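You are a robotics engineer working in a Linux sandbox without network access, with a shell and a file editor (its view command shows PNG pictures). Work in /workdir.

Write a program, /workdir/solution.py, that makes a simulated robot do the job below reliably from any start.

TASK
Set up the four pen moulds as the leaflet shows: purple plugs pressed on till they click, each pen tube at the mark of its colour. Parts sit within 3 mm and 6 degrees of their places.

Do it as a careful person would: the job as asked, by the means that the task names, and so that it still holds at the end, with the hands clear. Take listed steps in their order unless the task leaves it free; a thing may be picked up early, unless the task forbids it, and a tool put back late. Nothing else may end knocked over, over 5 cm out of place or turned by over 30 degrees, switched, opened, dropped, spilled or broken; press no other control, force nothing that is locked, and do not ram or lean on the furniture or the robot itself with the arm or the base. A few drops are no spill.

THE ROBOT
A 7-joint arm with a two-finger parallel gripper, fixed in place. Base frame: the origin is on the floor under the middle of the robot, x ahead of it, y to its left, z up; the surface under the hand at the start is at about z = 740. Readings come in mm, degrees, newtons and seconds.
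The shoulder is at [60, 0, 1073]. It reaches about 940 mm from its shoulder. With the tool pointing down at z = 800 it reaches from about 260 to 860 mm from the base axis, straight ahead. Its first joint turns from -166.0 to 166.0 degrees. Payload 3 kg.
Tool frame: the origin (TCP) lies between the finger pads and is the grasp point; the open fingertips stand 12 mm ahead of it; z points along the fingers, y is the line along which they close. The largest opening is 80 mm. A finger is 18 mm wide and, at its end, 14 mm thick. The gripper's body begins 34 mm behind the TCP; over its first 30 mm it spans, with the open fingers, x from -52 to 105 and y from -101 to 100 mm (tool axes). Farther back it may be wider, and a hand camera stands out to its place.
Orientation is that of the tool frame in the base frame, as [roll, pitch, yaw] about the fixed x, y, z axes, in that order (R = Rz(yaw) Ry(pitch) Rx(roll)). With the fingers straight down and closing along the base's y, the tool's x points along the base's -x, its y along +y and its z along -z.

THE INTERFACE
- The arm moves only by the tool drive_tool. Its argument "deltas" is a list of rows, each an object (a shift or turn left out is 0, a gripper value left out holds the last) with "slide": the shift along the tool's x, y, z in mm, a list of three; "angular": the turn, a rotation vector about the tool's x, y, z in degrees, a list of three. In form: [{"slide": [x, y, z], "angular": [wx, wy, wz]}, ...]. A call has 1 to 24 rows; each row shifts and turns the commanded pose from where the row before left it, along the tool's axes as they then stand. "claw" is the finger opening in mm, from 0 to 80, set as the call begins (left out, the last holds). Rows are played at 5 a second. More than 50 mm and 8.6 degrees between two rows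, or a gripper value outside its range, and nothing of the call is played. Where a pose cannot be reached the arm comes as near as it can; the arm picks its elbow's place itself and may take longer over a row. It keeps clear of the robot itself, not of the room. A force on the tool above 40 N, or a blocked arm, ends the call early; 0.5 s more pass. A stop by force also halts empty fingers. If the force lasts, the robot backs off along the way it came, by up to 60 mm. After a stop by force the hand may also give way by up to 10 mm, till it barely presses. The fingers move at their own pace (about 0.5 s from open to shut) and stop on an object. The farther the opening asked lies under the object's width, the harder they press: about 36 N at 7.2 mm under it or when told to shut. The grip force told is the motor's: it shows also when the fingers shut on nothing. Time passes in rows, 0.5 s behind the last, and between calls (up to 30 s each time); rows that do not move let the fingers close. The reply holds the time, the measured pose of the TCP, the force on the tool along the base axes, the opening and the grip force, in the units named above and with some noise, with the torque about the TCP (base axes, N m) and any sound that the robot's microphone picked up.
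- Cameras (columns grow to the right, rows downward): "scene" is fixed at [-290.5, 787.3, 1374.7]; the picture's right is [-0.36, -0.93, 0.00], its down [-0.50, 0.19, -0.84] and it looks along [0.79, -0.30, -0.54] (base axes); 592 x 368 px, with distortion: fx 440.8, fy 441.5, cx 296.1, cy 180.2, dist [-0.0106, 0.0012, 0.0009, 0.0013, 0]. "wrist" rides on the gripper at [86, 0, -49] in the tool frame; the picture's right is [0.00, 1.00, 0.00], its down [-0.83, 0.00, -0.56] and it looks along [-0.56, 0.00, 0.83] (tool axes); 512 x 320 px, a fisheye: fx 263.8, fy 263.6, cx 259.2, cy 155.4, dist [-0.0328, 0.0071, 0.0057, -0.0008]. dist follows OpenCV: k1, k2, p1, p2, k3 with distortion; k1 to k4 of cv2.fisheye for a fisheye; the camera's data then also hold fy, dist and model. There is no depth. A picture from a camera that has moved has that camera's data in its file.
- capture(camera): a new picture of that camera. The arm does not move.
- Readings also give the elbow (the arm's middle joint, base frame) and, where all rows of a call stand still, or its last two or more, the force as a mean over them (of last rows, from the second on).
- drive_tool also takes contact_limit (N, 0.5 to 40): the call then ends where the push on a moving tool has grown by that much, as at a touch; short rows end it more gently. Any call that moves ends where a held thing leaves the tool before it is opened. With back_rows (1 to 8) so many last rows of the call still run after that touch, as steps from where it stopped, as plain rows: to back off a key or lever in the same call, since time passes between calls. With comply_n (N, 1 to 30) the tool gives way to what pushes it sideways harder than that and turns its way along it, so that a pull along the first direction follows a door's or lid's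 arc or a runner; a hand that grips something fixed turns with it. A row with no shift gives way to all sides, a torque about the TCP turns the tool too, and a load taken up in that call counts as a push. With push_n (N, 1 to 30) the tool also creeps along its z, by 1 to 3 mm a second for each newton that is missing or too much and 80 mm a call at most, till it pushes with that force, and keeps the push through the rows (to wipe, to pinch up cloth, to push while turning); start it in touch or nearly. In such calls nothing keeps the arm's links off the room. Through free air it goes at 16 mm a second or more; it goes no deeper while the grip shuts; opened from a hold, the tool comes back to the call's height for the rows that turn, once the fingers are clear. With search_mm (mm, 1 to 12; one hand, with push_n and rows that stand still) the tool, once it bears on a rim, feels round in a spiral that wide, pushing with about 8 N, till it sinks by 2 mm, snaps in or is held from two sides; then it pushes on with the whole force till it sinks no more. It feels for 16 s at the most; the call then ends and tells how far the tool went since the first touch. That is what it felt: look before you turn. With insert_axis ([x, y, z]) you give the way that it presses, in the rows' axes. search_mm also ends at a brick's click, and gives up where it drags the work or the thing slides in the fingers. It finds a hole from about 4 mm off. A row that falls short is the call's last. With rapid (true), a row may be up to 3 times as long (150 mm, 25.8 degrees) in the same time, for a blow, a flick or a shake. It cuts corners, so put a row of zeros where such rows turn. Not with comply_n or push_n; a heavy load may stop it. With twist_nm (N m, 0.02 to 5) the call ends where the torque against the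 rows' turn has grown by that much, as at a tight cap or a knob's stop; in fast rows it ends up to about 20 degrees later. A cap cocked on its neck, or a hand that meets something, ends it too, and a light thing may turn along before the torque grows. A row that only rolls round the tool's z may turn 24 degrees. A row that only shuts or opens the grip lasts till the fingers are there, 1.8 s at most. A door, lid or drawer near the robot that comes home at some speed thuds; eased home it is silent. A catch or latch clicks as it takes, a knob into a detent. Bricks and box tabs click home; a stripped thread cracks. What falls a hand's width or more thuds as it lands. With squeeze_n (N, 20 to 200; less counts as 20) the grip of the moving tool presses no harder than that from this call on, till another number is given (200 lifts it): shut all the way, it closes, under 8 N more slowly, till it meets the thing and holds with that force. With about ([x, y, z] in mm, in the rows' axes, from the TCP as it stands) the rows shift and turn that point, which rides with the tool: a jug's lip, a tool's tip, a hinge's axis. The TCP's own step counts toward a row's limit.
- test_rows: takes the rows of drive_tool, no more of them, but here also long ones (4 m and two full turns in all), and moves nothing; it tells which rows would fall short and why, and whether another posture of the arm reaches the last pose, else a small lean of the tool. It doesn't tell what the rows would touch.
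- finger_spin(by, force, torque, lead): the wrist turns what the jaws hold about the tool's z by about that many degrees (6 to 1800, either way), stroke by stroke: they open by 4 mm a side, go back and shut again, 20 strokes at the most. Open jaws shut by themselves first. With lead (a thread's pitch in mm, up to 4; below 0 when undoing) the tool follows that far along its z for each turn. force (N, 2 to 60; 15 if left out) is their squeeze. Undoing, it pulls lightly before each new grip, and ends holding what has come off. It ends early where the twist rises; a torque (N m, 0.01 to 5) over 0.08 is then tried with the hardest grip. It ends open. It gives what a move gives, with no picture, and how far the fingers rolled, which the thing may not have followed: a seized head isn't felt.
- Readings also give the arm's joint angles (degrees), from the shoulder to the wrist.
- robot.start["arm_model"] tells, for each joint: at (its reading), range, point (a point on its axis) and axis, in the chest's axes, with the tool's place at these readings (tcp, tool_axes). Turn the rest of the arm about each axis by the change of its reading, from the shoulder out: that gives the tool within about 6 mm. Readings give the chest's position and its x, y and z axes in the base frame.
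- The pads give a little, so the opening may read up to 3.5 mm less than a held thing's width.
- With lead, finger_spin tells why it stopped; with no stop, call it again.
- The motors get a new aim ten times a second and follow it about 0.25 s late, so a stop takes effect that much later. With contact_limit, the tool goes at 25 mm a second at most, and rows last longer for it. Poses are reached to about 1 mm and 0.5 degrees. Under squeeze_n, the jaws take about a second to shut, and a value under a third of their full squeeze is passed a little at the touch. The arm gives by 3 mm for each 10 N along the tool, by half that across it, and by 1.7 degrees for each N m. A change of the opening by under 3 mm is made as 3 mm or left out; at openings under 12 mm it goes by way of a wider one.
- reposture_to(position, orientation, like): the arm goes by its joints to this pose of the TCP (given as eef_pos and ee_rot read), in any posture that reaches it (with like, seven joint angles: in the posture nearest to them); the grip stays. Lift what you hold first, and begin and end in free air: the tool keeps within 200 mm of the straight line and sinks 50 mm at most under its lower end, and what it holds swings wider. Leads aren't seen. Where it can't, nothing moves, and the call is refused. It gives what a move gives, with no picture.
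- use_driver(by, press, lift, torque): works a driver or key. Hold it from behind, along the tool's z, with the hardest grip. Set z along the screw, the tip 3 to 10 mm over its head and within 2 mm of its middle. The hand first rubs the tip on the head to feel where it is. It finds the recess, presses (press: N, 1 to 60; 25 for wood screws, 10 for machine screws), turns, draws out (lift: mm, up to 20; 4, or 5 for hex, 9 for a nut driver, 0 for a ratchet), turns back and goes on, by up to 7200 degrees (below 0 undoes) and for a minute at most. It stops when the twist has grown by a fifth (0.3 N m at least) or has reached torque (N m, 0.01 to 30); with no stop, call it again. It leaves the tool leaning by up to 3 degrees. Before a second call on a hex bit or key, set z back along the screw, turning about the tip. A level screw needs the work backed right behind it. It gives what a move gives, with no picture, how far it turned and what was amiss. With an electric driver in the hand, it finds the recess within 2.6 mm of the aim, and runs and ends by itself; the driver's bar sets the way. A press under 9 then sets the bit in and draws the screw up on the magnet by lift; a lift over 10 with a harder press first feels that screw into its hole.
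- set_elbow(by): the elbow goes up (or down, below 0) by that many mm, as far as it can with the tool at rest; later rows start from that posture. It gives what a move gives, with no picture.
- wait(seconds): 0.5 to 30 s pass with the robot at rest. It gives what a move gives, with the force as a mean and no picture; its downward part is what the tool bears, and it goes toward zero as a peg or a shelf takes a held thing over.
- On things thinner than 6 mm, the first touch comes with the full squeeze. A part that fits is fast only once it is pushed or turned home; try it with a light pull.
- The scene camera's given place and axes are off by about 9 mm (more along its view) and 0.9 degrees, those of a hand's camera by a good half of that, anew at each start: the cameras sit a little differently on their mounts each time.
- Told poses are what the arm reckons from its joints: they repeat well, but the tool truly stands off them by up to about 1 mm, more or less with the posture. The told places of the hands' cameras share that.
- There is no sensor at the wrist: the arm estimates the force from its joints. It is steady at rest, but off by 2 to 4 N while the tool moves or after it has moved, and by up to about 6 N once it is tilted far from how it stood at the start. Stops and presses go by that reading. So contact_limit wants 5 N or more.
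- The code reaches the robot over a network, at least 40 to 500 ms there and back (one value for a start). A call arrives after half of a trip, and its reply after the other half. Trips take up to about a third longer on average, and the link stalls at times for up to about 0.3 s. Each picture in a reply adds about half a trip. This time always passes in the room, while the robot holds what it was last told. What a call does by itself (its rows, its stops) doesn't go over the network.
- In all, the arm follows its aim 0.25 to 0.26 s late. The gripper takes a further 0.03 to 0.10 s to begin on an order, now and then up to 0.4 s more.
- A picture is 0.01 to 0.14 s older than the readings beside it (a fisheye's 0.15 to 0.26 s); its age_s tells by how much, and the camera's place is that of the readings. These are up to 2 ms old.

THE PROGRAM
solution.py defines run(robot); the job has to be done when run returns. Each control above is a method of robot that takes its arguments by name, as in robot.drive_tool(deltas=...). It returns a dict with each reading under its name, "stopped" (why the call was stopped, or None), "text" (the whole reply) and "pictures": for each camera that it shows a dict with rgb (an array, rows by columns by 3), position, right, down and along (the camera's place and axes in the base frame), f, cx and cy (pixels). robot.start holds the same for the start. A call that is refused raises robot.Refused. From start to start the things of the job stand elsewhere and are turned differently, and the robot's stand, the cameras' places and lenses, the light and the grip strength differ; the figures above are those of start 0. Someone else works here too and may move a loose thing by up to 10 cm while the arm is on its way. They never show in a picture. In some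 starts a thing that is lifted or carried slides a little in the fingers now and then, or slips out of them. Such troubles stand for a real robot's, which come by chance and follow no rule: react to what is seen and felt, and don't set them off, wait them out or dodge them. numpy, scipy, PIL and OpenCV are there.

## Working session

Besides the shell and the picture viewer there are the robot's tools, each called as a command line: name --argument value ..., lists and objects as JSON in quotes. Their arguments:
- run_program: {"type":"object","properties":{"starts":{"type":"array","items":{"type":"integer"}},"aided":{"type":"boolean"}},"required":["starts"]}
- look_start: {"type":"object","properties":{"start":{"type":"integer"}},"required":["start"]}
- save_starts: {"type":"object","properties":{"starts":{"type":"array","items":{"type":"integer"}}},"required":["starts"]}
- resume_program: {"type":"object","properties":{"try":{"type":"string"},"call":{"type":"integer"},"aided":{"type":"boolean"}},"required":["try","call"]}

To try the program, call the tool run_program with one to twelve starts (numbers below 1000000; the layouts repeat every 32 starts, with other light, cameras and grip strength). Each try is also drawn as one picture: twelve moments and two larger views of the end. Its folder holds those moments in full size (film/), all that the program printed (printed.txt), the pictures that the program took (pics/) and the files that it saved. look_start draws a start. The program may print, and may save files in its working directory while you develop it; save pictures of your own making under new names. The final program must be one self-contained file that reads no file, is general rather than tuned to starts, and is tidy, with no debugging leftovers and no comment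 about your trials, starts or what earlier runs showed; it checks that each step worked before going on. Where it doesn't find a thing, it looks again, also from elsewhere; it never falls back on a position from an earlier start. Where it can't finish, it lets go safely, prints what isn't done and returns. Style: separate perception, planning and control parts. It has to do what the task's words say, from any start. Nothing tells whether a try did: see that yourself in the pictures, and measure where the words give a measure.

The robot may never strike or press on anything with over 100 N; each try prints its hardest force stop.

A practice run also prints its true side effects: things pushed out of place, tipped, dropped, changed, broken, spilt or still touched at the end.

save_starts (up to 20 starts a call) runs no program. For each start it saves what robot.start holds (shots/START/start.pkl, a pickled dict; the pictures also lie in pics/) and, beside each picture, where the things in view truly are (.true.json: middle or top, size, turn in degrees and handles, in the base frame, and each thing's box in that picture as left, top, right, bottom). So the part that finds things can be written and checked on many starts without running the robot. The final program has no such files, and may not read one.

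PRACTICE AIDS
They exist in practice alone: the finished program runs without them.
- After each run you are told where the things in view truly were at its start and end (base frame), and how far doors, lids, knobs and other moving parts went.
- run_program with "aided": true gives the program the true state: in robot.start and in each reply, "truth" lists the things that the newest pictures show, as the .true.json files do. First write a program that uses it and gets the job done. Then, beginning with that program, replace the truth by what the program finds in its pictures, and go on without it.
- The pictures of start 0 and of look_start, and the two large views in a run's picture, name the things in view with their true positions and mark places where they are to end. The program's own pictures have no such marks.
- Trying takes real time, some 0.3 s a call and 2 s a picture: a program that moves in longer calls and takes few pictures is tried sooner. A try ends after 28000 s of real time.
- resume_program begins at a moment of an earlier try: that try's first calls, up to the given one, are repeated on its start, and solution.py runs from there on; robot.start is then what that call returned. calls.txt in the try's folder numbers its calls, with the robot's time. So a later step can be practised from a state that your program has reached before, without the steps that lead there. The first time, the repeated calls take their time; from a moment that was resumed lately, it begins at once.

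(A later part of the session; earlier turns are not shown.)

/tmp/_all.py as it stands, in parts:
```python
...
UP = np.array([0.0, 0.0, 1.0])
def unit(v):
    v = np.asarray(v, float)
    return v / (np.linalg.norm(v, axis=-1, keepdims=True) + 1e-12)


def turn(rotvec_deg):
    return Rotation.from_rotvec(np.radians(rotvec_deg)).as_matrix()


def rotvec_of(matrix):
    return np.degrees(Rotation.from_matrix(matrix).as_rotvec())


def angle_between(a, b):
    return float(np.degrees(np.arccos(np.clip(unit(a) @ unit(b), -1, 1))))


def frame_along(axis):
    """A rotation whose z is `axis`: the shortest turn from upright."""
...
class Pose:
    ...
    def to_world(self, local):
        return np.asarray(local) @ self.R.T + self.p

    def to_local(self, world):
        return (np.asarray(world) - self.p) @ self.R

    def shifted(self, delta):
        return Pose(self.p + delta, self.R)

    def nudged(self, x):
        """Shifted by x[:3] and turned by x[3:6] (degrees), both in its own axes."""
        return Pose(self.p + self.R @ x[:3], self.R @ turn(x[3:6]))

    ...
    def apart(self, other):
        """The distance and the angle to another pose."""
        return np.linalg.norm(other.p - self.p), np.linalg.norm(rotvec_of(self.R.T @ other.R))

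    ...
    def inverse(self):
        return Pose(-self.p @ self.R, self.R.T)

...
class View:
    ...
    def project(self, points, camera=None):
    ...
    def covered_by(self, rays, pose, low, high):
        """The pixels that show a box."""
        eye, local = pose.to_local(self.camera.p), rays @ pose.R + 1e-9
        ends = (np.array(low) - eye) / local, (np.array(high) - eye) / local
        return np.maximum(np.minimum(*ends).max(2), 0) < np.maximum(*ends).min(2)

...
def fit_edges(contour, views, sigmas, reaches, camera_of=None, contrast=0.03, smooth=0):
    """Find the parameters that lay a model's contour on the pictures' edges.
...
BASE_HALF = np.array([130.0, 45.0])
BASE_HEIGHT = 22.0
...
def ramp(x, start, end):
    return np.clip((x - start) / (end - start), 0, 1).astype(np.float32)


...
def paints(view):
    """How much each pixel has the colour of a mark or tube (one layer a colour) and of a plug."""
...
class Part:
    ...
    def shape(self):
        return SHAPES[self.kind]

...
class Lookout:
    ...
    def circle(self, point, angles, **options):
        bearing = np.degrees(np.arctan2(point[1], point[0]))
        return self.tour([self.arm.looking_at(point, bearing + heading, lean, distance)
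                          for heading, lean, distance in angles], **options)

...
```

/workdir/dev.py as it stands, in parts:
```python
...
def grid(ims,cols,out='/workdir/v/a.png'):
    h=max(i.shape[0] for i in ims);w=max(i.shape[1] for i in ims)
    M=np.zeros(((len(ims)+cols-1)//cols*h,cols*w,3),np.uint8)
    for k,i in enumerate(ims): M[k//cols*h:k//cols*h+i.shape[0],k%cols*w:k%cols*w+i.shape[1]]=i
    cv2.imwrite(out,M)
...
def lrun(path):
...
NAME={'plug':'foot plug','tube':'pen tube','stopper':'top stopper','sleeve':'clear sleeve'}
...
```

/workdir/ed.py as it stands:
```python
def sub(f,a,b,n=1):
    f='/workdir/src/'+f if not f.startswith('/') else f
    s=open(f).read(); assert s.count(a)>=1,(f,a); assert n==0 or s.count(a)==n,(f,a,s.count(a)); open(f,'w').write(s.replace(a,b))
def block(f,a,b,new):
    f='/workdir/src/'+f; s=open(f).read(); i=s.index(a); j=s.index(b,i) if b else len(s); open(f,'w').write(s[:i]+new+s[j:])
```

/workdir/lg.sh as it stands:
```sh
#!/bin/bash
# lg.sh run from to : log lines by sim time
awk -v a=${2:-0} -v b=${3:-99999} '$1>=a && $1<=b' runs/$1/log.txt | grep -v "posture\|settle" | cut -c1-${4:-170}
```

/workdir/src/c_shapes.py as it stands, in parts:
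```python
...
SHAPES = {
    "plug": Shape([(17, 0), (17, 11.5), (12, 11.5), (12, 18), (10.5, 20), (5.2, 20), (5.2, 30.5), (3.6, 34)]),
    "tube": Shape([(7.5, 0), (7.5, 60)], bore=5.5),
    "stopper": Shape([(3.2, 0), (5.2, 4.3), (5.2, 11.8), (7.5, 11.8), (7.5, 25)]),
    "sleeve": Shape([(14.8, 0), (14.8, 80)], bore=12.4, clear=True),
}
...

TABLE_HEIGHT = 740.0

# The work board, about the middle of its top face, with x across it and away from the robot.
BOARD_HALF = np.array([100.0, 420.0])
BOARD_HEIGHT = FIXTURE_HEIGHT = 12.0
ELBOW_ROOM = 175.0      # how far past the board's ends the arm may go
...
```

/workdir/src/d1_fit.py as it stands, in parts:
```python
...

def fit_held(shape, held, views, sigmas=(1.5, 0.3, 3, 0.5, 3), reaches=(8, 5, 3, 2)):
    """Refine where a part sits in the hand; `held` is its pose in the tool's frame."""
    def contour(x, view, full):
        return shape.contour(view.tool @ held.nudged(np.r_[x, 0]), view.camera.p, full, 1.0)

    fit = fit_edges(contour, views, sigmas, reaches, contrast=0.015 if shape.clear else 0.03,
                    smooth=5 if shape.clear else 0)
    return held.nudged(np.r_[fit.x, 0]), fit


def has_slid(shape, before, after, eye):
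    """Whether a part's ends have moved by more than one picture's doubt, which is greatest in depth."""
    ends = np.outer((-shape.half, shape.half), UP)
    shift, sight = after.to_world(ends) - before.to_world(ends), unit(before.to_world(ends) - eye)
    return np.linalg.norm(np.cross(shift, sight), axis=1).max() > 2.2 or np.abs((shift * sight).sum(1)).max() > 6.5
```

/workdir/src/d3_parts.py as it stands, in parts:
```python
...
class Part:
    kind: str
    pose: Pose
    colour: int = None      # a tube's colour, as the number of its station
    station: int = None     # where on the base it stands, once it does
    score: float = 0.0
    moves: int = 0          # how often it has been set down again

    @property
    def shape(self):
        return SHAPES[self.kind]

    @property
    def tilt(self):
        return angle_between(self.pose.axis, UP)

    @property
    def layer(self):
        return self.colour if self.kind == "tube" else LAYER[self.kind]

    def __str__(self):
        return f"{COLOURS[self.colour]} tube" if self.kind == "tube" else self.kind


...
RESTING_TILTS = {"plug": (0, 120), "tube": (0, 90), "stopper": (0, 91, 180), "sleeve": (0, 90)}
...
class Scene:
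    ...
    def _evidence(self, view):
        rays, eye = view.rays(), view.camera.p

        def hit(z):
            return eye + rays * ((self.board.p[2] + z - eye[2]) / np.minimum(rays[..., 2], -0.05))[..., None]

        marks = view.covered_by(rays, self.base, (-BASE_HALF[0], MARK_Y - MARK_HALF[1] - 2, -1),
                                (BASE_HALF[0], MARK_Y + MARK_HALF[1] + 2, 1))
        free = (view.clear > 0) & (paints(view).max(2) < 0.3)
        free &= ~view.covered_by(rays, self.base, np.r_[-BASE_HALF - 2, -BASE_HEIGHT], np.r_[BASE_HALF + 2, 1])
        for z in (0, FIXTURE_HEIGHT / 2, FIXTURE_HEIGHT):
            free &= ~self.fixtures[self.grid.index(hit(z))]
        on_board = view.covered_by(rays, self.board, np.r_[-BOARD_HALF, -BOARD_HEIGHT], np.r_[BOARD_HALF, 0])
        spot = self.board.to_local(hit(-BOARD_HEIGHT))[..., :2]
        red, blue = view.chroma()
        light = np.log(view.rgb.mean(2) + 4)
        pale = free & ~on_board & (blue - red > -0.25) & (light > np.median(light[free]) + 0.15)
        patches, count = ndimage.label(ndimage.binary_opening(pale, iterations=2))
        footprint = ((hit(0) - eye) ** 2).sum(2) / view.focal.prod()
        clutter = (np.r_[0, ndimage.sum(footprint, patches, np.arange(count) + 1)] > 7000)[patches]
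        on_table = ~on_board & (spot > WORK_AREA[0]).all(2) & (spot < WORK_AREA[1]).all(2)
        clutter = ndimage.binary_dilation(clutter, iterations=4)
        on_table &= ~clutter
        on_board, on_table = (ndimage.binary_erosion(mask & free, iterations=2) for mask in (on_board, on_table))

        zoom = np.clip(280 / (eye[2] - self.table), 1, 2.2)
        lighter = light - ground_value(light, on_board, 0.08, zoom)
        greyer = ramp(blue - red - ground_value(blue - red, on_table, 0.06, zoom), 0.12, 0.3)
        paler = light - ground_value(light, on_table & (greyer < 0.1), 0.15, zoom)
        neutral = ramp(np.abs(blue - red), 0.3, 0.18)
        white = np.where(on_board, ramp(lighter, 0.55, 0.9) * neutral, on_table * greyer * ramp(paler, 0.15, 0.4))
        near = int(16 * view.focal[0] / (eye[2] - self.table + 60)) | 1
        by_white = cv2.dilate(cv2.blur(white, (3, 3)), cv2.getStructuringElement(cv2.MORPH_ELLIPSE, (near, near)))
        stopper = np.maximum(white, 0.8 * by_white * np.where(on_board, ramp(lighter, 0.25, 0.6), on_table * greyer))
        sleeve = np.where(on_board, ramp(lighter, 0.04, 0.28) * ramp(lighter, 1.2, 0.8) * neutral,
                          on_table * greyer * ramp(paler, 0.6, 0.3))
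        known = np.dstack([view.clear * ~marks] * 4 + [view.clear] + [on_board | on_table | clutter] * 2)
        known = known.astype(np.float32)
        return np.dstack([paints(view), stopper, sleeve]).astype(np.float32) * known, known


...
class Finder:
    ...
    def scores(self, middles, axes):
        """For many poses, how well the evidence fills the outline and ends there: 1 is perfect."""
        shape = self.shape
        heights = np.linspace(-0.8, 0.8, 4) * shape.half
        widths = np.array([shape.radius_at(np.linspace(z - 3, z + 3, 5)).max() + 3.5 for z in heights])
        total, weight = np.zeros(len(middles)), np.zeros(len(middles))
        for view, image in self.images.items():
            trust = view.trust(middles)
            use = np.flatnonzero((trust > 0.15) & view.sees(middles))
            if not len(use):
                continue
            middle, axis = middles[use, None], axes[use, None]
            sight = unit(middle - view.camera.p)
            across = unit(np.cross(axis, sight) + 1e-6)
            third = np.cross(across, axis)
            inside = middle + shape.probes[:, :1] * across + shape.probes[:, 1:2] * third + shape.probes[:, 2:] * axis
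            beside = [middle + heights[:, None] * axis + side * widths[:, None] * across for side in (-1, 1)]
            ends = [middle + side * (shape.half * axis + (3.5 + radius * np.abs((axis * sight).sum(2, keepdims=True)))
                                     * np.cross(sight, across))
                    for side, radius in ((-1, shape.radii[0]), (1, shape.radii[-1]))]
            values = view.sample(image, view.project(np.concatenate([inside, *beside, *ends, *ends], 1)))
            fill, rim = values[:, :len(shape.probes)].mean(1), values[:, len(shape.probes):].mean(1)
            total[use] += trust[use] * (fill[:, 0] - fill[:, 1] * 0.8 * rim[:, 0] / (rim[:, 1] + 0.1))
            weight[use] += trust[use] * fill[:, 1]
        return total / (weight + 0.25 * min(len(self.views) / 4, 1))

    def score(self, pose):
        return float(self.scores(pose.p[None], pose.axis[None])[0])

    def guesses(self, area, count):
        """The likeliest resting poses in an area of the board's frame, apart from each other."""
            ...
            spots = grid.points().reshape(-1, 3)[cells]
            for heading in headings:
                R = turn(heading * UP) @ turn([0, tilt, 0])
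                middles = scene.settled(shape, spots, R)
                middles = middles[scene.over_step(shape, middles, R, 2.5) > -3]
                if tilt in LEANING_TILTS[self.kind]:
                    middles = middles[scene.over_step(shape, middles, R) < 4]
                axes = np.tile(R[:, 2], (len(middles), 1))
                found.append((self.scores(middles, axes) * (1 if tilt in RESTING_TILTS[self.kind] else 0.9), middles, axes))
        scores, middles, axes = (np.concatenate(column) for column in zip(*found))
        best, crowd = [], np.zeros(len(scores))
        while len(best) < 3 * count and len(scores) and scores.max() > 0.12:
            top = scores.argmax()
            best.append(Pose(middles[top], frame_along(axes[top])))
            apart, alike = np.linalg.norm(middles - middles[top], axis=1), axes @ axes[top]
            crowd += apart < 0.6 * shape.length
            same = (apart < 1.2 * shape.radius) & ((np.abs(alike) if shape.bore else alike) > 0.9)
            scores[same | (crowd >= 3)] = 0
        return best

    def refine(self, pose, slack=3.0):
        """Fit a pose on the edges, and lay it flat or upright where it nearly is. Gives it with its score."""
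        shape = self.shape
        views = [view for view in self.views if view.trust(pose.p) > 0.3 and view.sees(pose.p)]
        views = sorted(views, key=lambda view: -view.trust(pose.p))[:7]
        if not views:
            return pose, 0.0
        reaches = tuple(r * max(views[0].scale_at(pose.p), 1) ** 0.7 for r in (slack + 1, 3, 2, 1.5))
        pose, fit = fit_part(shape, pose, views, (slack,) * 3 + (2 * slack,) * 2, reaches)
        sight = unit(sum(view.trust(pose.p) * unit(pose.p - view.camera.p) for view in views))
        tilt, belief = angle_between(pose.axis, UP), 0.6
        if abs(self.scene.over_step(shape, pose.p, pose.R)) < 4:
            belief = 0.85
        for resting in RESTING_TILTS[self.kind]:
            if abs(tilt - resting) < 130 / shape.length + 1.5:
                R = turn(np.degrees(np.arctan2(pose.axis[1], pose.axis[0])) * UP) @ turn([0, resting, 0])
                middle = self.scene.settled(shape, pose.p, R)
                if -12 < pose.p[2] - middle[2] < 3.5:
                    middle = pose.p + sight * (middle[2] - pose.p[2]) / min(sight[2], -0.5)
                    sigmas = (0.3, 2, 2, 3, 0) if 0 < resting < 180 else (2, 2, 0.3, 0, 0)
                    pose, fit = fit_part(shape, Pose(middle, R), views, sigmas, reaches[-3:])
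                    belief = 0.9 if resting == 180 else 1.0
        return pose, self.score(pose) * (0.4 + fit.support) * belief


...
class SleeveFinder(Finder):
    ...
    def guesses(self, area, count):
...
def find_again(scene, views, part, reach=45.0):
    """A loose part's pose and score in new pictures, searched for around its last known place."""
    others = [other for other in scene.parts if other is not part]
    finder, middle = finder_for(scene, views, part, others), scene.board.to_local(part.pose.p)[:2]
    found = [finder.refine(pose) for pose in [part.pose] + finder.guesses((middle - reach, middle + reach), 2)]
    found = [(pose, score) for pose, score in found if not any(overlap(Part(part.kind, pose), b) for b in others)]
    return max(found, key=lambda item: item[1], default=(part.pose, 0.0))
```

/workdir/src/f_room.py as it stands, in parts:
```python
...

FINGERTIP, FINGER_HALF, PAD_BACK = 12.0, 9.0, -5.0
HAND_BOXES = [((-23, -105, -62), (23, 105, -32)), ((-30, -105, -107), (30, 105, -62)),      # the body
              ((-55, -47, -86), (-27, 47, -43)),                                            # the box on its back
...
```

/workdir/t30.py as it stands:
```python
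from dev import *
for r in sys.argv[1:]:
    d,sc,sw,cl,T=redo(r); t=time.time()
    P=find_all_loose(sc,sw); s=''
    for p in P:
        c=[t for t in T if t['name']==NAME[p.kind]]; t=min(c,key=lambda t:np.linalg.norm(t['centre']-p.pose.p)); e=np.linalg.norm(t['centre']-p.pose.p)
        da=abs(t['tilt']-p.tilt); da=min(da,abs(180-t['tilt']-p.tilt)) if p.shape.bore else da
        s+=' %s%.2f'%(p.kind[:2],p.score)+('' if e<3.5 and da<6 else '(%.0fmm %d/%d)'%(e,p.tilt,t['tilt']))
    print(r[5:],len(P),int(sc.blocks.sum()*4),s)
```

View /workdir/runs/017_start6/m.png

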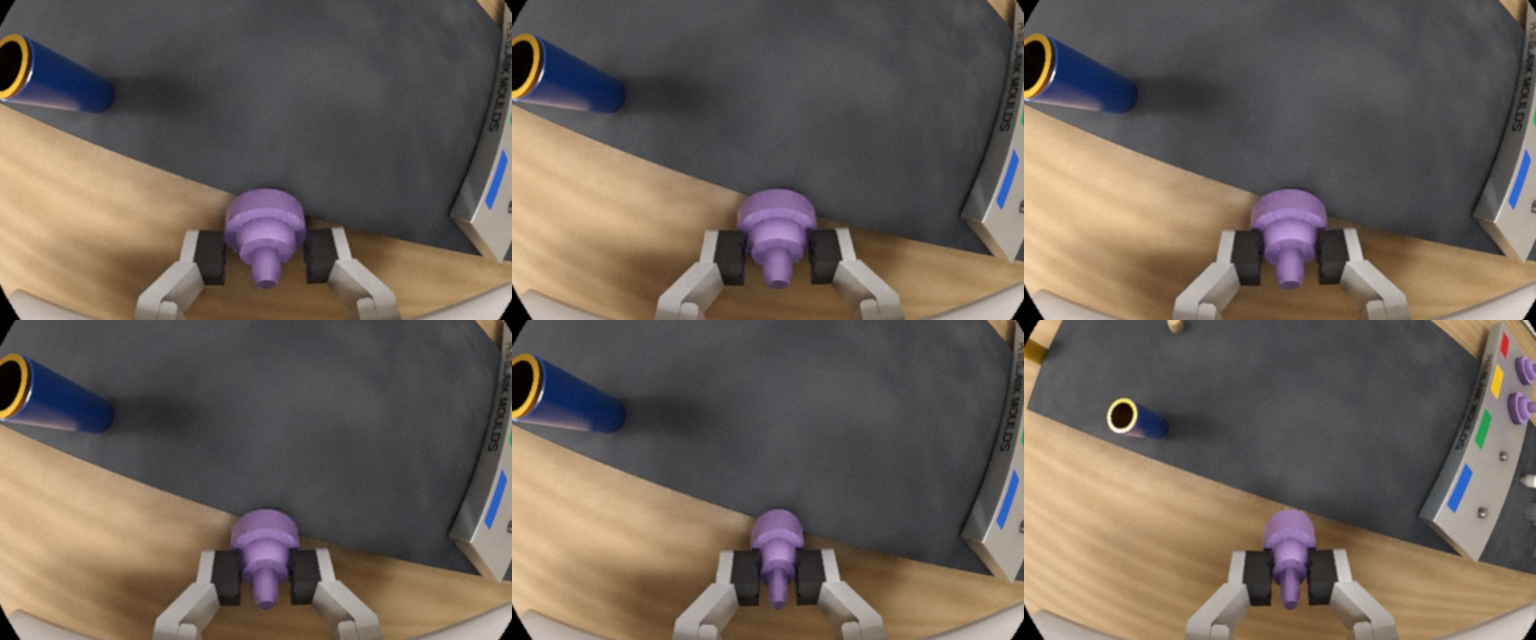

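```bash
cd /workdir
python3 - <<'EOF'
from ed import *
block('d1_fit.py','def fit_held','def has_slid','''def fit_held(shape, held, view, squash):
    """Refine where a part sits in the hand; `held` is its pose in the tool's frame, `squash` the share of its
    width that the fingers leave it."""
    eye = view.tool.to_local(view.camera.p)

    def contour(x, view, full):
        points, tangents, seen = shape.contour(held.nudged(np.r_[x[:3], 0, x[3], 0]), eye, full, 1.2)
        scale = (1, squash + x[4] / 10, 1)
        return view.tool.to_world(points * scale), (tangents * scale) @ view.tool.R.T, seen

    fit = fit_edges(contour, [view], (1.5, 0.3, 3, 3, 0.3), (8, 5, 3, 2), contrast=0.015 if shape.clear else 0.03,
                    smooth=5 if shape.clear else 0)
    return held.nudged(np.r_[fit.x[:3], 0, fit.x[3], 0]), fit


def find_held(shape, held, view, squash):
    """Where a part sits in the hand, which may have slid or swung between the pads, and how well that fits."""
    def attempt(start):
        pose, fit = fit_held(shape, start, view, squash)
        distance, angle = held.apart(pose)
        doubt = 0.04 * has_slid(shape, held, pose, view) + 0.002 * distance + 0.002 * angle
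        return fit.support * min(fit.count / 60, 1) - doubt, pose

    def swung(pose, angle):
        pads = Pose(PAD_MIDDLE * UP, np.eye(3))
        return pads.nudged(np.array([0, 0, 0, 0, angle, 0])) @ pads.inverse() @ pose

    def best_of(starts):
        return max([best] + [attempt(start) for start in starts], key=lambda item: item[0])

    best = attempt(held)
    if best[0] < 0.8:
        best = best_of(held.nudged(np.array([across, 0, along, 0, 0, 0])) for across in (-5, 0, 5)
                       for along in np.arange(-min(shape.half, 30), 9, 4))
    if best[0] < 0.8:
        best = best_of(swung(pose, angle) for pose in (held, best[1]) for angle in np.arange(-40, 41, 8) if angle)
    return best[::-1]


''')
block('d1_fit.py','def has_slid',None,'''def has_slid(shape, before, after, view):
    """Whether a held part's ends have moved by more than one picture's doubt, which is greatest in depth."""
    ends = np.outer((-shape.half, shape.half), UP)
    shift = after.to_world(ends) - before.to_world(ends)
    sight = unit(before.to_world(ends) - view.tool.to_local(view.camera.p))
    return np.linalg.norm(np.cross(shift, sight), axis=1).max() > 2.2 or np.abs((shift * sight).sum(1)).max() > 8
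''')
sub('c_shapes.py','TABLE_HEIGHT = 740.0\n','''TABLE_HEIGHT = 740.0

# The fingers, in the tool's frame.
FINGERTIP, PAD_MIDDLE, PAD_BACK, FINGER_HALF = 12.0, 4.0, -5.0, 9.0
''')
sub('f_room.py','FINGERTIP, FINGER_HALF, PAD_BACK = 12.0, 9.0, -5.0\n','')
EOF
cat > t33.py <<'EOF'
from dev import *
import collections
R=collections.defaultdict(list); rng=np.random.default_rng(0)
def err(S,a,b,v):
    ends=np.outer((-1,1),UP)*S.half; A,B=a.to_world(ends),b.to_world(ends); s=unit(A-v.tool.to_local(v.camera.p))
    return np.linalg.norm(np.cross(B-A,s),axis=1).max(),abs(((B-A)*s).sum(1)).max()
cnt=collections.Counter()
for r in sys.argv[1:]:
    d,view,scene=lrun(r)
    for i,o in enumerate(d['views']):
        if o['grip']:
            v=view(i); g=v.grip; S=SHAPES[g.kind]; sq=v.gap/g.width if v.gap<.8*g.width else 1
            T=[t for t in o['truth'] if t['name']==NAME[g.kind]]; w=v.tool@g.held
            if not T: continue
            t=min(T,key=lambda t:np.linalg.norm(t['centre']-w.p)); e=v.tool.to_local(np.array(t['centre'],float))-g.held.p
            if np.linalg.norm(e)>40: continue
            if np.linalg.norm(e)>2.5:
                H,s=find_held(S,g.held,v,sq); print('real',r[5:],i,g.kind,e,'->',H.p-g.held.p,rotvec_of(g.held.R.T@H.R)[1].round(),round(s,2)); continue
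            cnt[g.kind]+=1
            if g.kind in('plug','tube') and cnt[g.kind]%2: continue
            for name in ('none',('slide','swing','both')[rng.integers(3)]):
                n=g.held
                if name in('slide','both'): n=n.nudged(np.array([rng.uniform(-2,2),0,rng.uniform(3,min(20,S.half*.7)),0,0,0]))
                if name in('swing','both'): n=Pose(4*UP,turn([0,rng.choice((-1,1))*rng.uniform(6,30 if name=='swing' else 12),0]))@Pose(-4*UP,np.eye(3))@n
                H,s=find_held(S,n,v,sq); R[g.kind,name].append(err(S,g.held,H,v)+(s,has_slid(S,n,H,v)))
for k in sorted(R):
    A=np.array(R[k]); print(k,len(A),'across',np.percentile(A[:,0],(50,90,100)),'along',np.percentile(A[:,1],(50,90,100)),'score',np.percentile(A[:,2],(0,10,50)),'slid',A[:,3].sum())
EOF
time python3 t33.py runs/016_start{0,19,30,6,7} runs/013_start8
```

```text
real 016_start0 117 sleeve [ 3.7  -0.17 -3.54] -> [ 2.86 -0.49 -3.39] -2.0 0.61
real 016_start6 71 tube [ 0.1  -0.49 17.31] -> [-4.51  0.95 20.76] 1.0 0.63
real 016_start6 72 tube [ 0.4   0.11 17.23] -> [-4.6   0.68 20.76] 2.0 0.78
real 016_start6 73 tube [ 0.12 -0.46 17.42] -> [-4.45  0.58 20.69] 1.0 0.79
real 016_start7 78 tube [-1.01 -0.01  9.63] -> [-3.66  0.41  2.75] 1.0 0.7
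real 016_start7 79 tube [ 0.16 -0.23  7.09] -> [-2.66  0.55  9.03] -4.0 0.81
real 016_start7 80 tube [2.14 0.16 7.36] -> [-2.51  0.62 10.75] -3.0 0.78
real 013_start8 62 tube [ 1.08  0.47 -2.54] -> [ 2.88 -0.18 -2.37] -3.0 0.87
real 013_start8 63 tube [ 1.28  0.68 -2.84] -> [ 0.45 -0.12 -0.57] 0.0 0.83
real 013_start8 84 stopper [-2.05  1.27 -0.9 ] -> [-0.64  0.31  0.43] -1.0 0.45
real 013_start8 85 stopper [-2.25  1.07 -0.5 ] -> [0.04 0.2  0.03] -5.0 0.43
real 013_start8 113 sleeve [-2.41  0.47  2.43] -> [-1.37  0.23  1.83] -3.0 0.57
('plug', 'both') 12 across [0.82 1.42 1.56] along [1.25 4.81 8.  ] score [0.72 0.73 0.84] slid 12.0
('plug', 'none') 28 across [0.44 0.82 1.3 ] along [0.62 1.11 1.71] score [0.81 0.89 0.95] slid 0.0
('plug', 'slide') 9 across [0.4  0.84 1.36] along [0.54 1.03 1.32] score [0.86 0.87 0.89] slid 8.0
('plug', 'swing') 7 across [0.48 0.89 0.9 ] along [1.09 1.52 1.58] score [0.84 0.84 0.86] slid 6.0
('sleeve', 'both') 17 across [11.4  17.33 26.26] along [13.76 19.54 23.78] score [0.47 0.5  0.59] slid 11.0
('sleeve', 'none') 47 across [0.66 1.4  2.03] along [1.05 3.38 5.94] score [0.49 0.53 0.62] slid 0.0
('sleeve', 'slide') 14 across [ 0.79 15.07 17.81] along [ 2.33  9.36 18.44] score [0.53 0.54 0.6 ] slid 13.0
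('sleeve', 'swing') 16 across [ 0.88  2.13 30.73] along [ 1.24  6.01 10.06] score [0.42 0.45 0.5 ] slid 15.0
('stopper', 'both') 21 across [ 1.58  8.12 10.93] along [ 6.54 10.82 20.16] score [0.26 0.3  0.35] slid 19.0
('stopper', 'none') 47 across [ 0.8   5.82 18.67] along [1.54 7.37 9.93] score [0.27 0.3  0.41] slid 9.0
('stopper', 'slide') 11 across [0.67 5.67 8.79] along [2.41 6.93 7.05] score [0.25 0.27 0.41] slid 11.0
('stopper', 'swing') 15 across [1.09 5.51 7.99] along [ 5.02 12.98 13.71] score [0.25 0.27 0.39] slid 5.0
('tube', 'both') 13 across [ 1.72  6.71 10.27] along [5.77 7.94 9.54] score [0.45 0.69 0.8 ] slid 12.0
('tube', 'none') 32 across [0.59 1.57 9.83] along [1.13 4.66 9.48] score [0.73 0.8  0.88] slid 2.0
('tube', 'slide') 9 across [0.53 1.56 3.32] along [1.76 4.35 7.16] score [0.78 0.79 0.81] slid 9.0
('tube', 'swing') 10 across [0.61 1.87 4.73] along [2.51 6.64 8.36] score [0.75 0.77 0.78] slid 10.0
real	2m4.511s
user	2m4.358s
sys	0m0.284s
```

```bash
cd /workdir && cat > t34.py <<'EOF'
from dev import *
ims=[]
for kind in sys.argv[1].split(','):
  for r in ('016_start0','016_start19','016_start30','013_start8'):
    d,view,scene=lrun('runs/'+r); I=[i for i,o in enumerate(d['views']) if o['grip'] and o['grip'][0]==kind]
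    for i in (I[0],I[5],I[-1]):
        v=view(i); g=v.grip; im=np.ascontiguousarray(np.clip(v.rgb[:,:,::-1],0,255).astype('uint8'))
        im[v.clear<.5]//=2
        for u in v.project((v.tool@g.held).to_world(np.outer((-1,1),UP)*SHAPES[kind].half)): cv2.circle(im,tuple(u.round().astype(int)),2,(0,255,0),-1)
        cv2.putText(im,'%d %d'%(i,g.slant),(140,15),0,.5,(255,255,255)); ims.append(im[:,135:385])
grid(ims,6)
EOF
python3 t34.py sleeve,stopper
```

```text
(no output)
```

View /workdir/v/a.png

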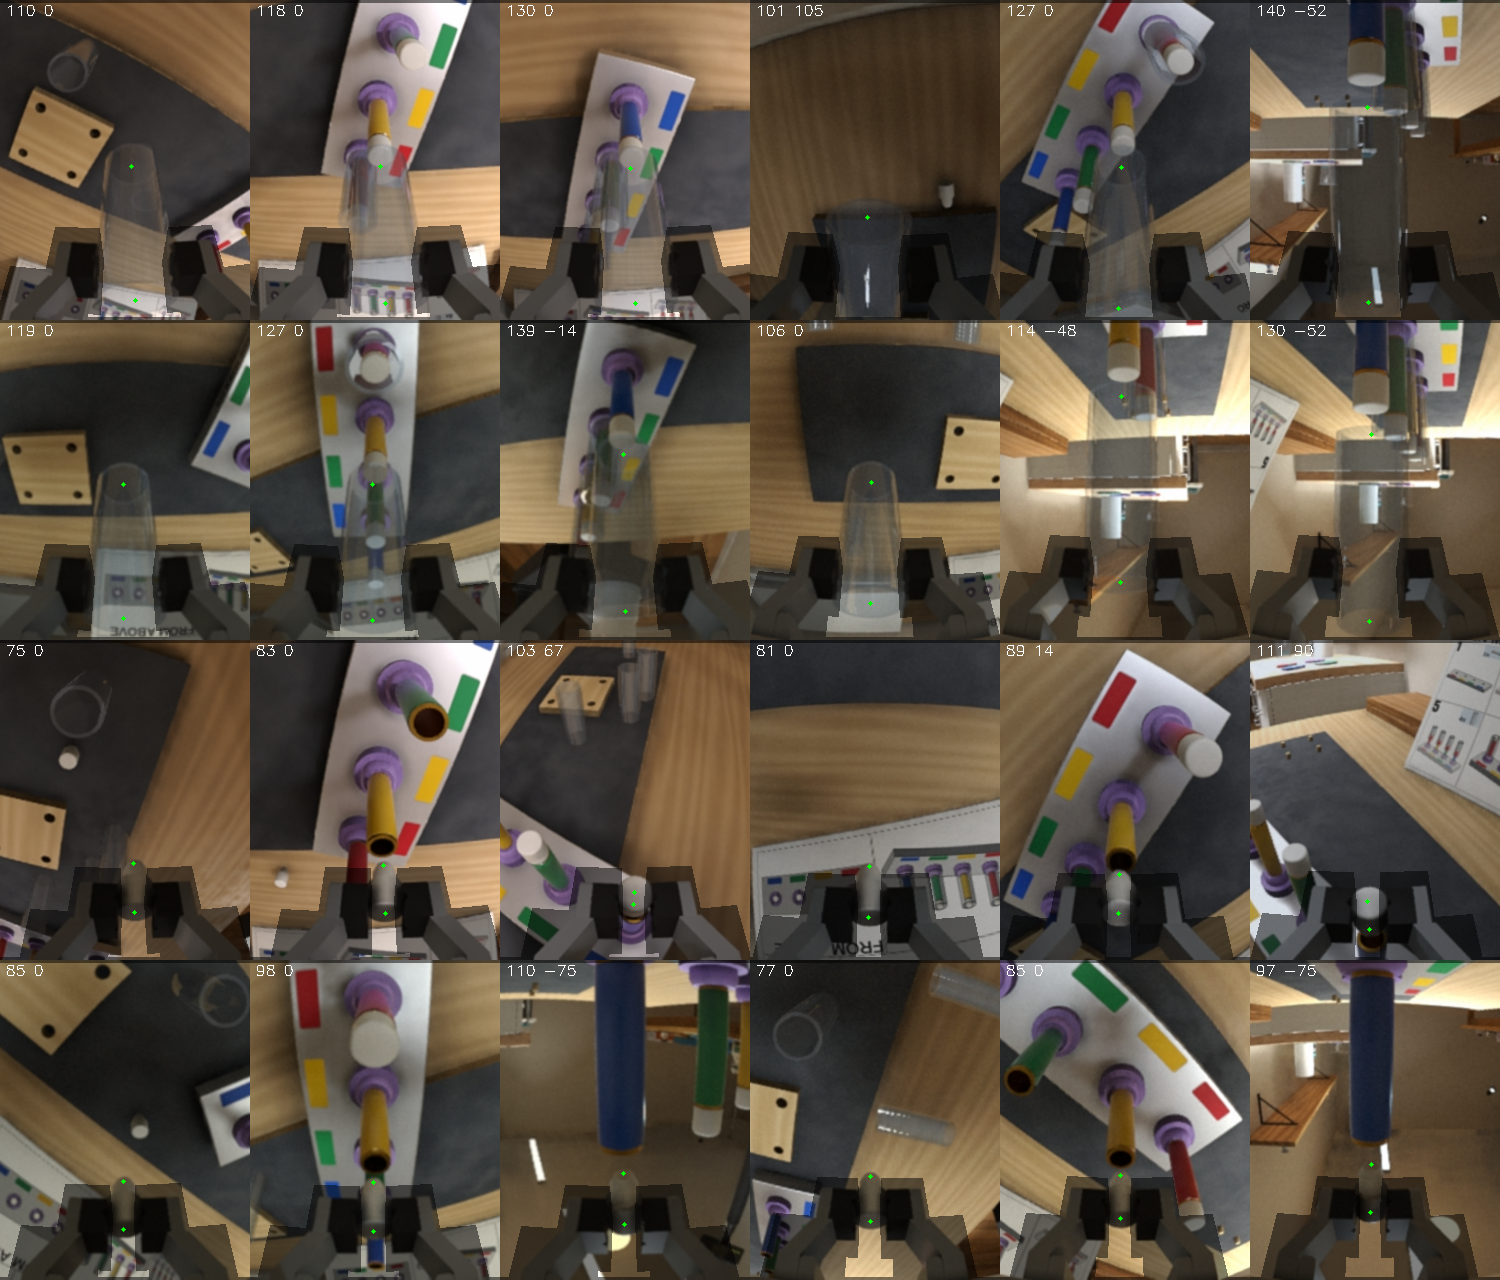

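```bash
cd /workdir && python3 - <<'EOF'
from ed import *
sub('d1_fit.py','(1.5, 0.3, 3, 3, 0.3), (8, 5, 3, 2)','(0.3, 0.3, 3, 1, 1), (8, 5, 3, 2)')
block('d1_fit.py','    def attempt(start):','    def swung','''    def attempt(start):
        pose, fit = fit_held(shape, start, view, squash)
        slide = np.abs(pose.to_local(PAD_MIDDLE * UP) - held.to_local(PAD_MIDDLE * UP))
        doubt = slide @ (0.012, 0, 0.001) + 0.002 * held.apart(pose)[1]
        doubt += (0.07 if shape.clear else 0.04) * has_slid(shape, held, pose, view)
        return fit.support * min(fit.count / 20, 1) - doubt, pose

''')
sub('d1_fit.py','''    if best[0] < 0.8:
        best = best_of(held''','''    if shape.bore and best[0] < 0.8:
        best = best_of(held''')
sub('d1_fit.py','''    if best[0] < 0.8:
        best = best_of(swung''','''    if shape.bore and best[0] < 0.8:
        best = best_of(swung''')
sub('d1_fit.py','np.arange(-min(shape.half, 30), 9, 4)','np.arange(-30, 9, 3)')
EOF
time python3 t33.py runs/016_start{0,19,30,6,7} runs/013_start8
```

```text
real 016_start0 117 sleeve [ 3.7  -0.17 -3.54] -> [-0.01 -0.46 -1.99] -0.0 0.53
real 016_start6 71 tube [ 0.1  -0.49 17.31] -> [ 0.02  0.83 -0.67] 0.0 0.6
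real 016_start6 72 tube [ 0.4   0.11 17.23] -> [-0.09  0.61 16.17] -1.0 0.79
real 016_start6 73 tube [ 0.12 -0.46 17.42] -> [-0.12  0.53 16.35] -2.0 0.81
real 016_start7 78 tube [-1.01 -0.01  9.63] -> [0.1  0.1  5.79] 1.0 0.65
real 016_start7 79 tube [ 0.16 -0.23  7.09] -> [ 4.53 -0.36 -3.63] -1.0 0.71
real 016_start7 80 tube [2.14 0.16 7.36] -> [-3.99  0.72 11.71] -1.0 0.68
real 013_start8 62 tube [ 1.08  0.47 -2.54] -> [ 0.15 -0.27  0.06] 0.0 0.78
real 013_start8 63 tube [ 1.28  0.68 -2.84] -> [-0.03 -0.11 -0.29] 0.0 0.81
real 013_start8 84 stopper [-2.05  1.27 -0.9 ] -> [-0.04  0.29  0.05] -0.0 0.88
real 013_start8 85 stopper [-2.25  1.07 -0.5 ] -> [-0.05  0.18 -0.04] -0.0 0.9
real 013_start8 113 sleeve [-2.41  0.47  2.43] -> [-3.12  0.15  3.41] -0.0 0.49
('plug', 'both') 12 across [ 8.27 10.99 11.86] along [ 5.84 10.53 11.14] score [0.2  0.2  0.38] slid 2.0
('plug', 'none') 28 across [0.41 0.84 1.55] along [0.17 0.45 0.98] score [0.79 0.9  0.94] slid 0.0
('plug', 'slide') 9 across [ 8.15 10.2  11.33] along [5.17 6.36 9.64] score [0.38 0.41 0.64] slid 5.0
('plug', 'swing') 7 across [ 5.68  9.44 10.1 ] along [6.75 8.26 9.46] score [0.23 0.26 0.37] slid 2.0
('sleeve', 'both') 17 across [11.83 18.05 18.72] along [14.42 17.51 19.77] score [0.43 0.45 0.53] slid 9.0
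('sleeve', 'none') 47 across [0.58 1.17 2.84] along [ 0.34  1.12 15.68] score [0.44 0.52 0.6 ] slid 1.0
('sleeve', 'slide') 14 across [ 2.74 16.78 18.04] along [ 4.37 12.39 21.21] score [0.46 0.49 0.54] slid 12.0
('sleeve', 'swing') 16 across [ 1.08  9.15 30.72] along [ 1.97  7.83 24.83] score [0.4  0.42 0.47] slid 13.0
('stopper', 'both') 21 across [4.26 6.38 8.09] along [4.08 6.72 8.38] score [0.14 0.2  0.38] slid 7.0
('stopper', 'none') 47 across [0.39 0.62 0.77] along [0.26 0.93 1.96] score [0.35 0.6  0.78] slid 0.0
('stopper', 'slide') 11 across [2.51 6.94 7.79] along [3.22 5.99 6.91] score [0.09 0.15 0.41] slid 5.0
('stopper', 'swing') 15 across [2.44 7.49 8.14] along [6.84 8.65 9.85] score [0.35 0.39 0.58] slid 1.0
('tube', 'both') 13 across [ 6.95  9.92 11.47] along [11.14 13.89 18.24] score [0.57 0.65 0.74] slid 12.0
('tube', 'none') 32 across [0.55 1.01 2.93] along [0.44 1.68 6.72] score [0.63 0.76 0.86] slid 1.0
('tube', 'slide') 9 across [ 0.47  4.99 11.62] along [ 1.86  6.23 15.83] score [0.74 0.78 0.81] slid 9.0
('tube', 'swing') 10 across [ 0.7   8.36 10.95] along [ 0.49  9.4  10.59] score [0.75 0.76 0.78] slid 10.0
real	1m21.329s
user	1m21.294s
sys	0m0.212s
```

```bash
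cd /workdir && python3 - <<'EOF'
from ed import *
sub('d1_fit.py','(0.3, 0.3, 3, 1, 1), (8, 5, 3, 2)','(1.5, 0.3, 3, 3, 0.6), (8, 5, 3, 2)')
block('d1_fit.py','def find_held',None,'''def slide_in_hand(shape, held, view, squash):
    """How far a held part has slid toward its foot; None if it has swung round or is not to be seen."""
    pose, fit = fit_held(shape, held, view, squash)
    support = fit.support + (0.08 if shape.clear else 0.04)
    for slide in np.arange(3, 31, 3) if support < 0.85 else ():
        other, fit = fit_held(shape, held.shifted(-slide * held.axis), view, squash)
        if slide < 0.7 * shape.half + 6 and fit.count > 20 and fit.support > support:
            pose, support = other, fit.support
    ends = np.outer((-shape.half, shape.half), UP)
    sight = unit(held.to_world(ends) - view.tool.to_local(view.camera.p))

    def as_seen(shifts):
        """One picture tells little about depth."""
        return (shifts - 0.8 * sight * (shifts * sight).sum(1, keepdims=True))[:, ::2].ravel()

    moved, per_mm = as_seen(pose.to_world(ends) - held.to_world(ends)), as_seen(np.tile(-held.axis, (2, 1)))
    slide = moved @ per_mm / (per_mm @ per_mm + 0.1)
    if support < (0.45 if shape.clear else 0.55) or np.linalg.norm(moved - slide * per_mm) > 2.5:
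        return None
    return slide if abs(slide) > 2.5 else 0.0
''')
EOF
cat > t33.py <<'EOF'
from dev import *
import collections
R=collections.defaultdict(list); rng=np.random.default_rng(0); cnt=collections.Counter()
for r in sys.argv[1:]:
    d,view,scene=lrun(r)
    for i,o in enumerate(d['views']):
        if o['grip'] and o['name']!='take':
            v=view(i); g=v.grip; S=SHAPES[g.kind]; sq=v.gap/g.width if v.gap<.8*g.width else 1
            T=[t for t in o['truth'] if t['name']==NAME[g.kind]]; w=v.tool@g.held
            if not T: continue
            t=min(T,key=lambda t:np.linalg.norm(t['centre']-w.p)); e=v.tool.to_local(np.array(t['centre'],float))-g.held.p
            if np.linalg.norm(e)>40: continue
            if np.linalg.norm(e)>2.5:
                print('real',r[5:],i,g.kind,e,'->',slide_in_hand(S,g.held,v,sq)); continue
            for name in ('none','slide','swing'):
                n=g.held; s=0
                if name=='slide': s=rng.uniform(3,min(20,S.half*.6)); n=n.nudged(np.array([0,0,s,0,0,0]))
                if name=='swing': n=Pose(4*UP,turn([0,rng.choice((-1,1))*rng.uniform(10,40),0]))@Pose(-4*UP,np.eye(3))@n
                x=slide_in_hand(S,n,v,sq); R[g.kind,name].append('None' if x is None else 'ok' if abs(x-s)<2.5 and name!='swing' else 'zero' if x==0 else 'wrong')
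for k in sorted(R): print(k,dict(collections.Counter(R[k])))
EOF
time python3 t33.py runs/016_start{0,19,30,6,7} runs/013_start8
```

```text
real 016_start0 117 sleeve [ 3.7  -0.17 -3.54] -> 0.0
real 016_start6 72 tube [ 0.4   0.11 17.23] -> 14.97942702114947
real 016_start6 73 tube [ 0.12 -0.46 17.42] -> 14.827453510345485
real 016_start7 79 tube [ 0.16 -0.23  7.09] -> None
real 016_start7 80 tube [2.14 0.16 7.36] -> 7.6612475688695625
real 013_start8 62 tube [ 1.08  0.47 -2.54] -> 0.0
real 013_start8 63 tube [ 1.28  0.68 -2.84] -> 0.0
real 013_start8 84 stopper [-2.05  1.27 -0.9 ] -> 0.0
real 013_start8 85 stopper [-2.25  1.07 -0.5 ] -> 0.0
real 013_start8 113 sleeve [-2.41  0.47  2.43] -> 0.0
('plug', 'none') {'ok': 36}
('plug', 'slide') {'ok': 35, 'zero': 1}
('plug', 'swing') {'zero': 7, 'None': 24, 'wrong': 5}
('sleeve', 'none') {'ok': 30}
('sleeve', 'slide') {'ok': 19, 'wrong': 4, 'zero': 5, 'None': 2}
('sleeve', 'swing') {'None': 18, 'zero': 11, 'wrong': 1}
('stopper', 'none') {'None': 1, 'ok': 28, 'wrong': 1}
('stopper', 'slide') {'None': 1, 'ok': 22, 'wrong': 3, 'zero': 4}
('stopper', 'swing') {'None': 16, 'zero': 8, 'wrong': 6}
('tube', 'none') {'ok': 42}
('tube', 'slide') {'ok': 36, 'zero': 2, 'wrong': 3, 'None': 1}
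('tube', 'swing') {'None': 33, 'wrong': 2, 'zero': 7}
real	0m45.163s
user	0m45.081s
sys	0m0.248s
```

```bash
cd /workdir && ./lg.sh 016_start30 395 490 150 | grep -v "base v"; echo; ./lg.sh 016_start30 720 790 150| grep -v "base v"; grep -c elbow runs/016_*/log.txt; grep posture runs/016_start{0,19,30}/log.txt | cut -c1-140 | head -8
```

```text
  395 c204    feel [ 0.5  0.3 -0.1] F [-1.1  2.3  0. ] ang 0.2
  397 c205    gap 14.7
  402 c208    held v48 [ 0.5  0.1 -0.2] turn [-0.1 -1.4 -0. ] 0.75 gap 14.7 tube true [-0.8  0.3  0. ] tilt 0/0  
  405 c209    stopped: stopped in row 7: the held thing left the tool; the commanded pose is now the measured one [0.6, 1.3, -0.6] 0.0
  405 c209     heard: thud [0.6, 1.3, -0.6]
  405 c209 TROUBLE the part has slipped out of the fingers
  420 c218    again v51 yellow tube 0.34 [  79.9 -105.    -0. ] tilt 0 err [-12.4   4.3   0.2] tilt 0
  420 c218 TASK red tube tilt 0 at [ 19. 333.] r701 -> 0 slant 0 lean 0/4 cost 0.0+0.0+0.0 open 25
  433 c224    again v53 red tube 0.86 [ 0.1  0.1 -0.3] tilt 0 err [-0.4  0.   0.2] tilt 0
  439 c226    feel [-0.3 -0.  -0.8] F [ 0.6  1.9 -0.5] ang 0.3
  441 c227    gap 15.0
  446 c230    held v54 [-2.8  0.   1.9] turn [-0.   2.2  0. ] 0.85 gap 15.0 tube true [0.2 0.3 0.2] tilt 0/0  
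  451 c233    held v55 [-2.1  0.2  1.4] turn [-0.1  1.3 -0. ] 0.86 gap 15.0 tube true [-0.  -0.2 -0.1] tilt 4/4  
  458 c236    held v56 [-1.4  0.3  0.9] turn [-0.   0.6  0. ] 0.84 gap 14.7 tube true [-0.3  0.2 -0.1] tilt 4/4  
  463 c238    feel [-0.5  0.7  0.4] F [-0.3  0.4  0.3] ang 0.3
  468 c242    height v57 tube 0 -0.7 1
  468 c242 TASK green tube tilt 0 at [ 52. 314.] r728 -> 2 slant 0 lean 0/4 cost 0.0+0.0+-0.0 open 25
  481 c248    again v59 green tube 0.83 [ 0.5  0.2 -0. ] tilt 0 err [ 0.4 -0.7  0.2] tilt 0
  489 c251    feel [ 0.2  0.3 -0.1] F [-0.6 -0.2  0.3] ang 0.3

  725 c372    feel [-0.2  0.   0.2] F [-0.3  0.8  1.2] ang 0.3
  727 c373    gap 13.1
  730 c374    stopped: stopped in row 9: the held thing left the tool; the commanded pose is now the measured one [1.4, 1.3, 0.4] 0.0
  730 c374     heard: thud [1.4, 1.3, 0.4]
  730 c374 TROUBLE the part has slipped out of the fingers
  745 c383    again v93 stopper 1.04 [-24.2  -5.7 -16.8] tilt 91 err [ 0.1 -1.1  0.8] tilt 91
  745 c383 TASK stopper tilt 0 at [ 64. -65.] r748 -> 1 slant 0 lean 0/4 cost 0.1+0.0+-0.0 open 25
  760 c389    again v95 stopper 0.87 [-0.5  0.2  0. ] tilt 0 err [-0.9 -1.4  0.6] tilt 0
  766 c391    feel [-0.7 -0.1 -0.1] F [ 0.1  1.1 -0.7] ang 0.2
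  768 c392    gap 13.1
  772 c395    held v96 [-1.3  0.1  1.4] turn [ 0.  -1.9  0. ] 0.98 gap 13.1 stopper true [-1.   0.7 -0.5] tilt 1/0  
  777 c398    held v97 [-0.6 -0.   0.5] turn [-0.  -1.3  0. ] 0.92 gap 13.1 stopper true [-0.8  0.4  0.3] tilt 4/4  
  781 c401    held v98 [-0.3 -0.1  0.5] turn [-0.  -0.8 -0. ] 0.68 gap 13.1 stopper true [-1.2  0.1  0.6] tilt 4/4  
  786 c403    feel [1.1 0.7 1.3] F [ 0.1 -0.7  4. ] ang 0.3
runs/016_start0/log.txt:0
runs/016_start19/log.txt:1
runs/016_start3/log.txt:1
runs/016_start30/log.txt:0
runs/016_start6/log.txt:3
runs/016_start7/log.txt:7
runs/016_start0/log.txt:   50 c35    posture [  52.   31.    0.  100.   -0.   49. -109.] [ 19.  37.  38.  99. -28.  53. -92.]
runs/016_start19/log.txt:  257 c163    posture [ 79.   5. -23. 148. -39.   9.  57.] [ 37.   5.  18. 147. -49.  11.  65.]
runs/016_start19/log.txt:  664 c412    posture [  17.    7.    1.  135.  100.   54. -140.] [ -33.   12.   53.  135.   97.   46. -142.]
runs/016_start19/log.txt:  683 c424    posture [ 27.   2.   0. 135.  10.  35. -44.] [-12.   3.  39. 135.   7.  34. -42.]
runs/016_start19/log.txt:  688 c427    posture [ 35.   3.  -0. 134. -11.  36.  51.] [ -1.   4.  36. 134. -15.  37.  53.]
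runs/016_start19/log.txt:  698 c431    posture [   2.   56.   -0.   61.   -8.   45. -119.] [ -17.   62.   34.   58.  -43.   52. -106.]
runs/016_start30/log.txt:  744 c381    posture [  7.  31.   0. 101.  -0.  48.  58.] [ 39.  37. -37. 100.  27.  52.  42.]
```

```bash
cd /workdir && python3 - <<'EOF'
from ed import *
# guesses
sub('d3_parts.py','''                found.append((self.scores(middles, axes) * (1 if tilt in RESTING_TILTS[self.kind] else 0.9), middles, axes))
''','''                prior = 1.1 if tilt == 0 else 1.0 if tilt in RESTING_TILTS[self.kind] else 0.9
                found.append((prior * self.scores(middles, axes), middles, axes))
''')
block('d3_parts.py','        best, crowd = [], np.zeros','    def refine','''        best, crowd, twins = [], np.zeros(len(scores)), np.zeros(len(scores))
        while len(best) < 4 * count and len(scores) and scores.max() > 0.12:
            top = scores.argmax()
            best.append(Pose(middles[top], frame_along(axes[top])))
            apart, alike = np.linalg.norm(middles - middles[top], axis=1), axes @ axes[top]
            crowd += apart < 0.6 * shape.length
            twins += (apart < 0.6 * shape.length) & (np.abs(axes[:, 2] - axes[top, 2]) < 0.01)
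            same = (apart < 1.2 * shape.radius) & ((np.abs(alike) if shape.bore else alike) > 0.9)
            scores[same | (crowd >= 4) | (twins >= 2)] = 0
        return best

''')
sub('d3_parts.py','''            fill, rim = values''','''            if self.kind == "tube":
                values[:, :len(shape.probes)] *= self._through_wall((axis * sight).sum(2), (third * sight).sum(2))
            fill, rim = values''')
sub('d3_parts.py','''    def score(self, pose):
        return float(''','''    def _through_wall(self, along, aslant):
        """Which probes are seen through a tube's painted wall, and not through its bare end."""
        x, y, z = self.shape.probes.T
        at_end = y - (self.shape.half + z * np.sign(along)) * aslant / (np.abs(along) + 1e-6)
        return (np.hypot(x, at_end) > self.shape.radius + 1)[..., None]

    def score(self, pose):
        return float(''')
sub('d3_parts.py','''        on_table &= ~clutter
''','''        on_table &= ~clutter
        over_table = ndimage.binary_erosion(on_table & ~on_base, iterations=2)
''')
sub('d3_parts.py','''        free = (view.clear > 0) & (paints(view).max(2) < 0.3)
        free &= ~view.covered_by(rays, self.base, np.r_[-BASE_HALF - 2, -BASE_HEIGHT], np.r_[BASE_HALF + 2, 1])
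''','''        on_base = view.covered_by(rays, self.base, np.r_[-BASE_HALF - 2, -BASE_HEIGHT], np.r_[BASE_HALF + 2, 1])
        free = (view.clear > 0) & (paints(view).max(2) < 0.3) & ~on_base
''')
sub('d3_parts.py','''        known = np.dstack([view.clear * ~marks]''','''        coloured = paints(view).copy()      # the wood's warm light dulls the green and blue tubes
        dull = np.dstack([ramp(red, 0.05, -0.15) * ramp(blue, -0.1, -0.25), ramp(blue, -0.1, 0.08) * ramp(red, 0.16, 0.08)])
        coloured[..., 2:4] = np.maximum(coloured[..., 2:4], dull * (over_table * ramp(paler, -0.15, -0.4))[..., None])
        known = np.dstack([view.clear * ~marks]''')
sub('d3_parts.py','np.dstack([paints(view), stopper, sleeve])','np.dstack([coloured, stopper, sleeve])')
sub('d3_parts.py','''    found = [finder.refine(pose) for pose in [part.pose] + finder.guesses((middle - reach, middle + reach), 2)]
''','''    found = [finder.refine(pose) for pose in [part.pose] + finder.guesses((middle - reach, middle + reach), 2)]
''')
sub('d3_parts.py','''    moves: int = 0          # how often it has been set down again
''','''    moves: int = 0          # how often it has been set down again
    seen_near: bool = False
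''')
EOF
cat > t35.py <<'EOF'
from dev import *
for r,I,p,c in (('016_start6',(55,56,57),(293,417,770),2),('016_start6',(74,75,76),(181,528,770),3),('016_start7',(81,82,83),(453,328,770),3),('016_start3',(85,86,87),(617,95,770),3),('016_start3',(81,82),(617,95,770),3)):
    d,view,scene=lrun('runs/'+r); sc=scene(I[0]); P=[q for q in sc.parts if q.kind=='tube' and q.colour==c][0]
    pose,s=find_again(sc,[view(i) for i in I],P,130); print(r,pose.p-p,angle_between(pose.axis,UP),s)
EOF
python3 t35.py; time python3 t30.py runs/016_start{6,7,30} runs/013_start8
```

```text
016_start6 [0.98 0.59 0.23] 0.00011459665254114654 0.8255929204818079
016_start6 [-0.19  0.45  0.24] 0.00011459665254114654 0.7346497322215787
016_start7 [0.38 0.81 0.19] 0.00011459347208369784 0.6491230286396892
016_start3 [-0.15  0.13  0.77] 0.00011459665254114654 0.7485469105820906
016_start3 [-0.55 -0.15  0.55] 0.00011459665254114654 0.8194374398962344
016_start6 16 9656  pl0.87 pl0.82(65mm 0/0) pl0.78 pl0.68 tu0.93 tu0.78 tu0.93 tu0.88 st1.03 st0.99 st0.91 st0.64 sl1.12 sl0.90 sl0.81 sl0.66
016_start7 16 10036  pl0.84 pl0.80 pl0.67 pl0.60(1mm 20/33) tu0.89 tu0.53 tu0.75 tu0.72 st1.09 st0.88 st0.87 st0.63 sl0.95 sl0.75 sl0.71 sl0.68
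016_start30 16 9804  pl0.86 pl0.85 pl0.79(61mm 0/0) pl0.78 tu0.85 tu0.86 tu1.01 tu0.80 st0.99 st0.84 st0.84 st0.75 sl1.15 sl0.79 sl0.78 sl0.76
013_start8 16 9728  pl0.89 pl0.87 pl0.84(143mm 0/0) pl0.81 tu0.95 tu0.85 tu0.84 tu0.72 st1.06 st0.87 st0.71 st0.69 sl1.15 sl0.80 sl0.75 sl0.69
real	1m1.185s
user	1m1.125s
sys	0m0.892s
```

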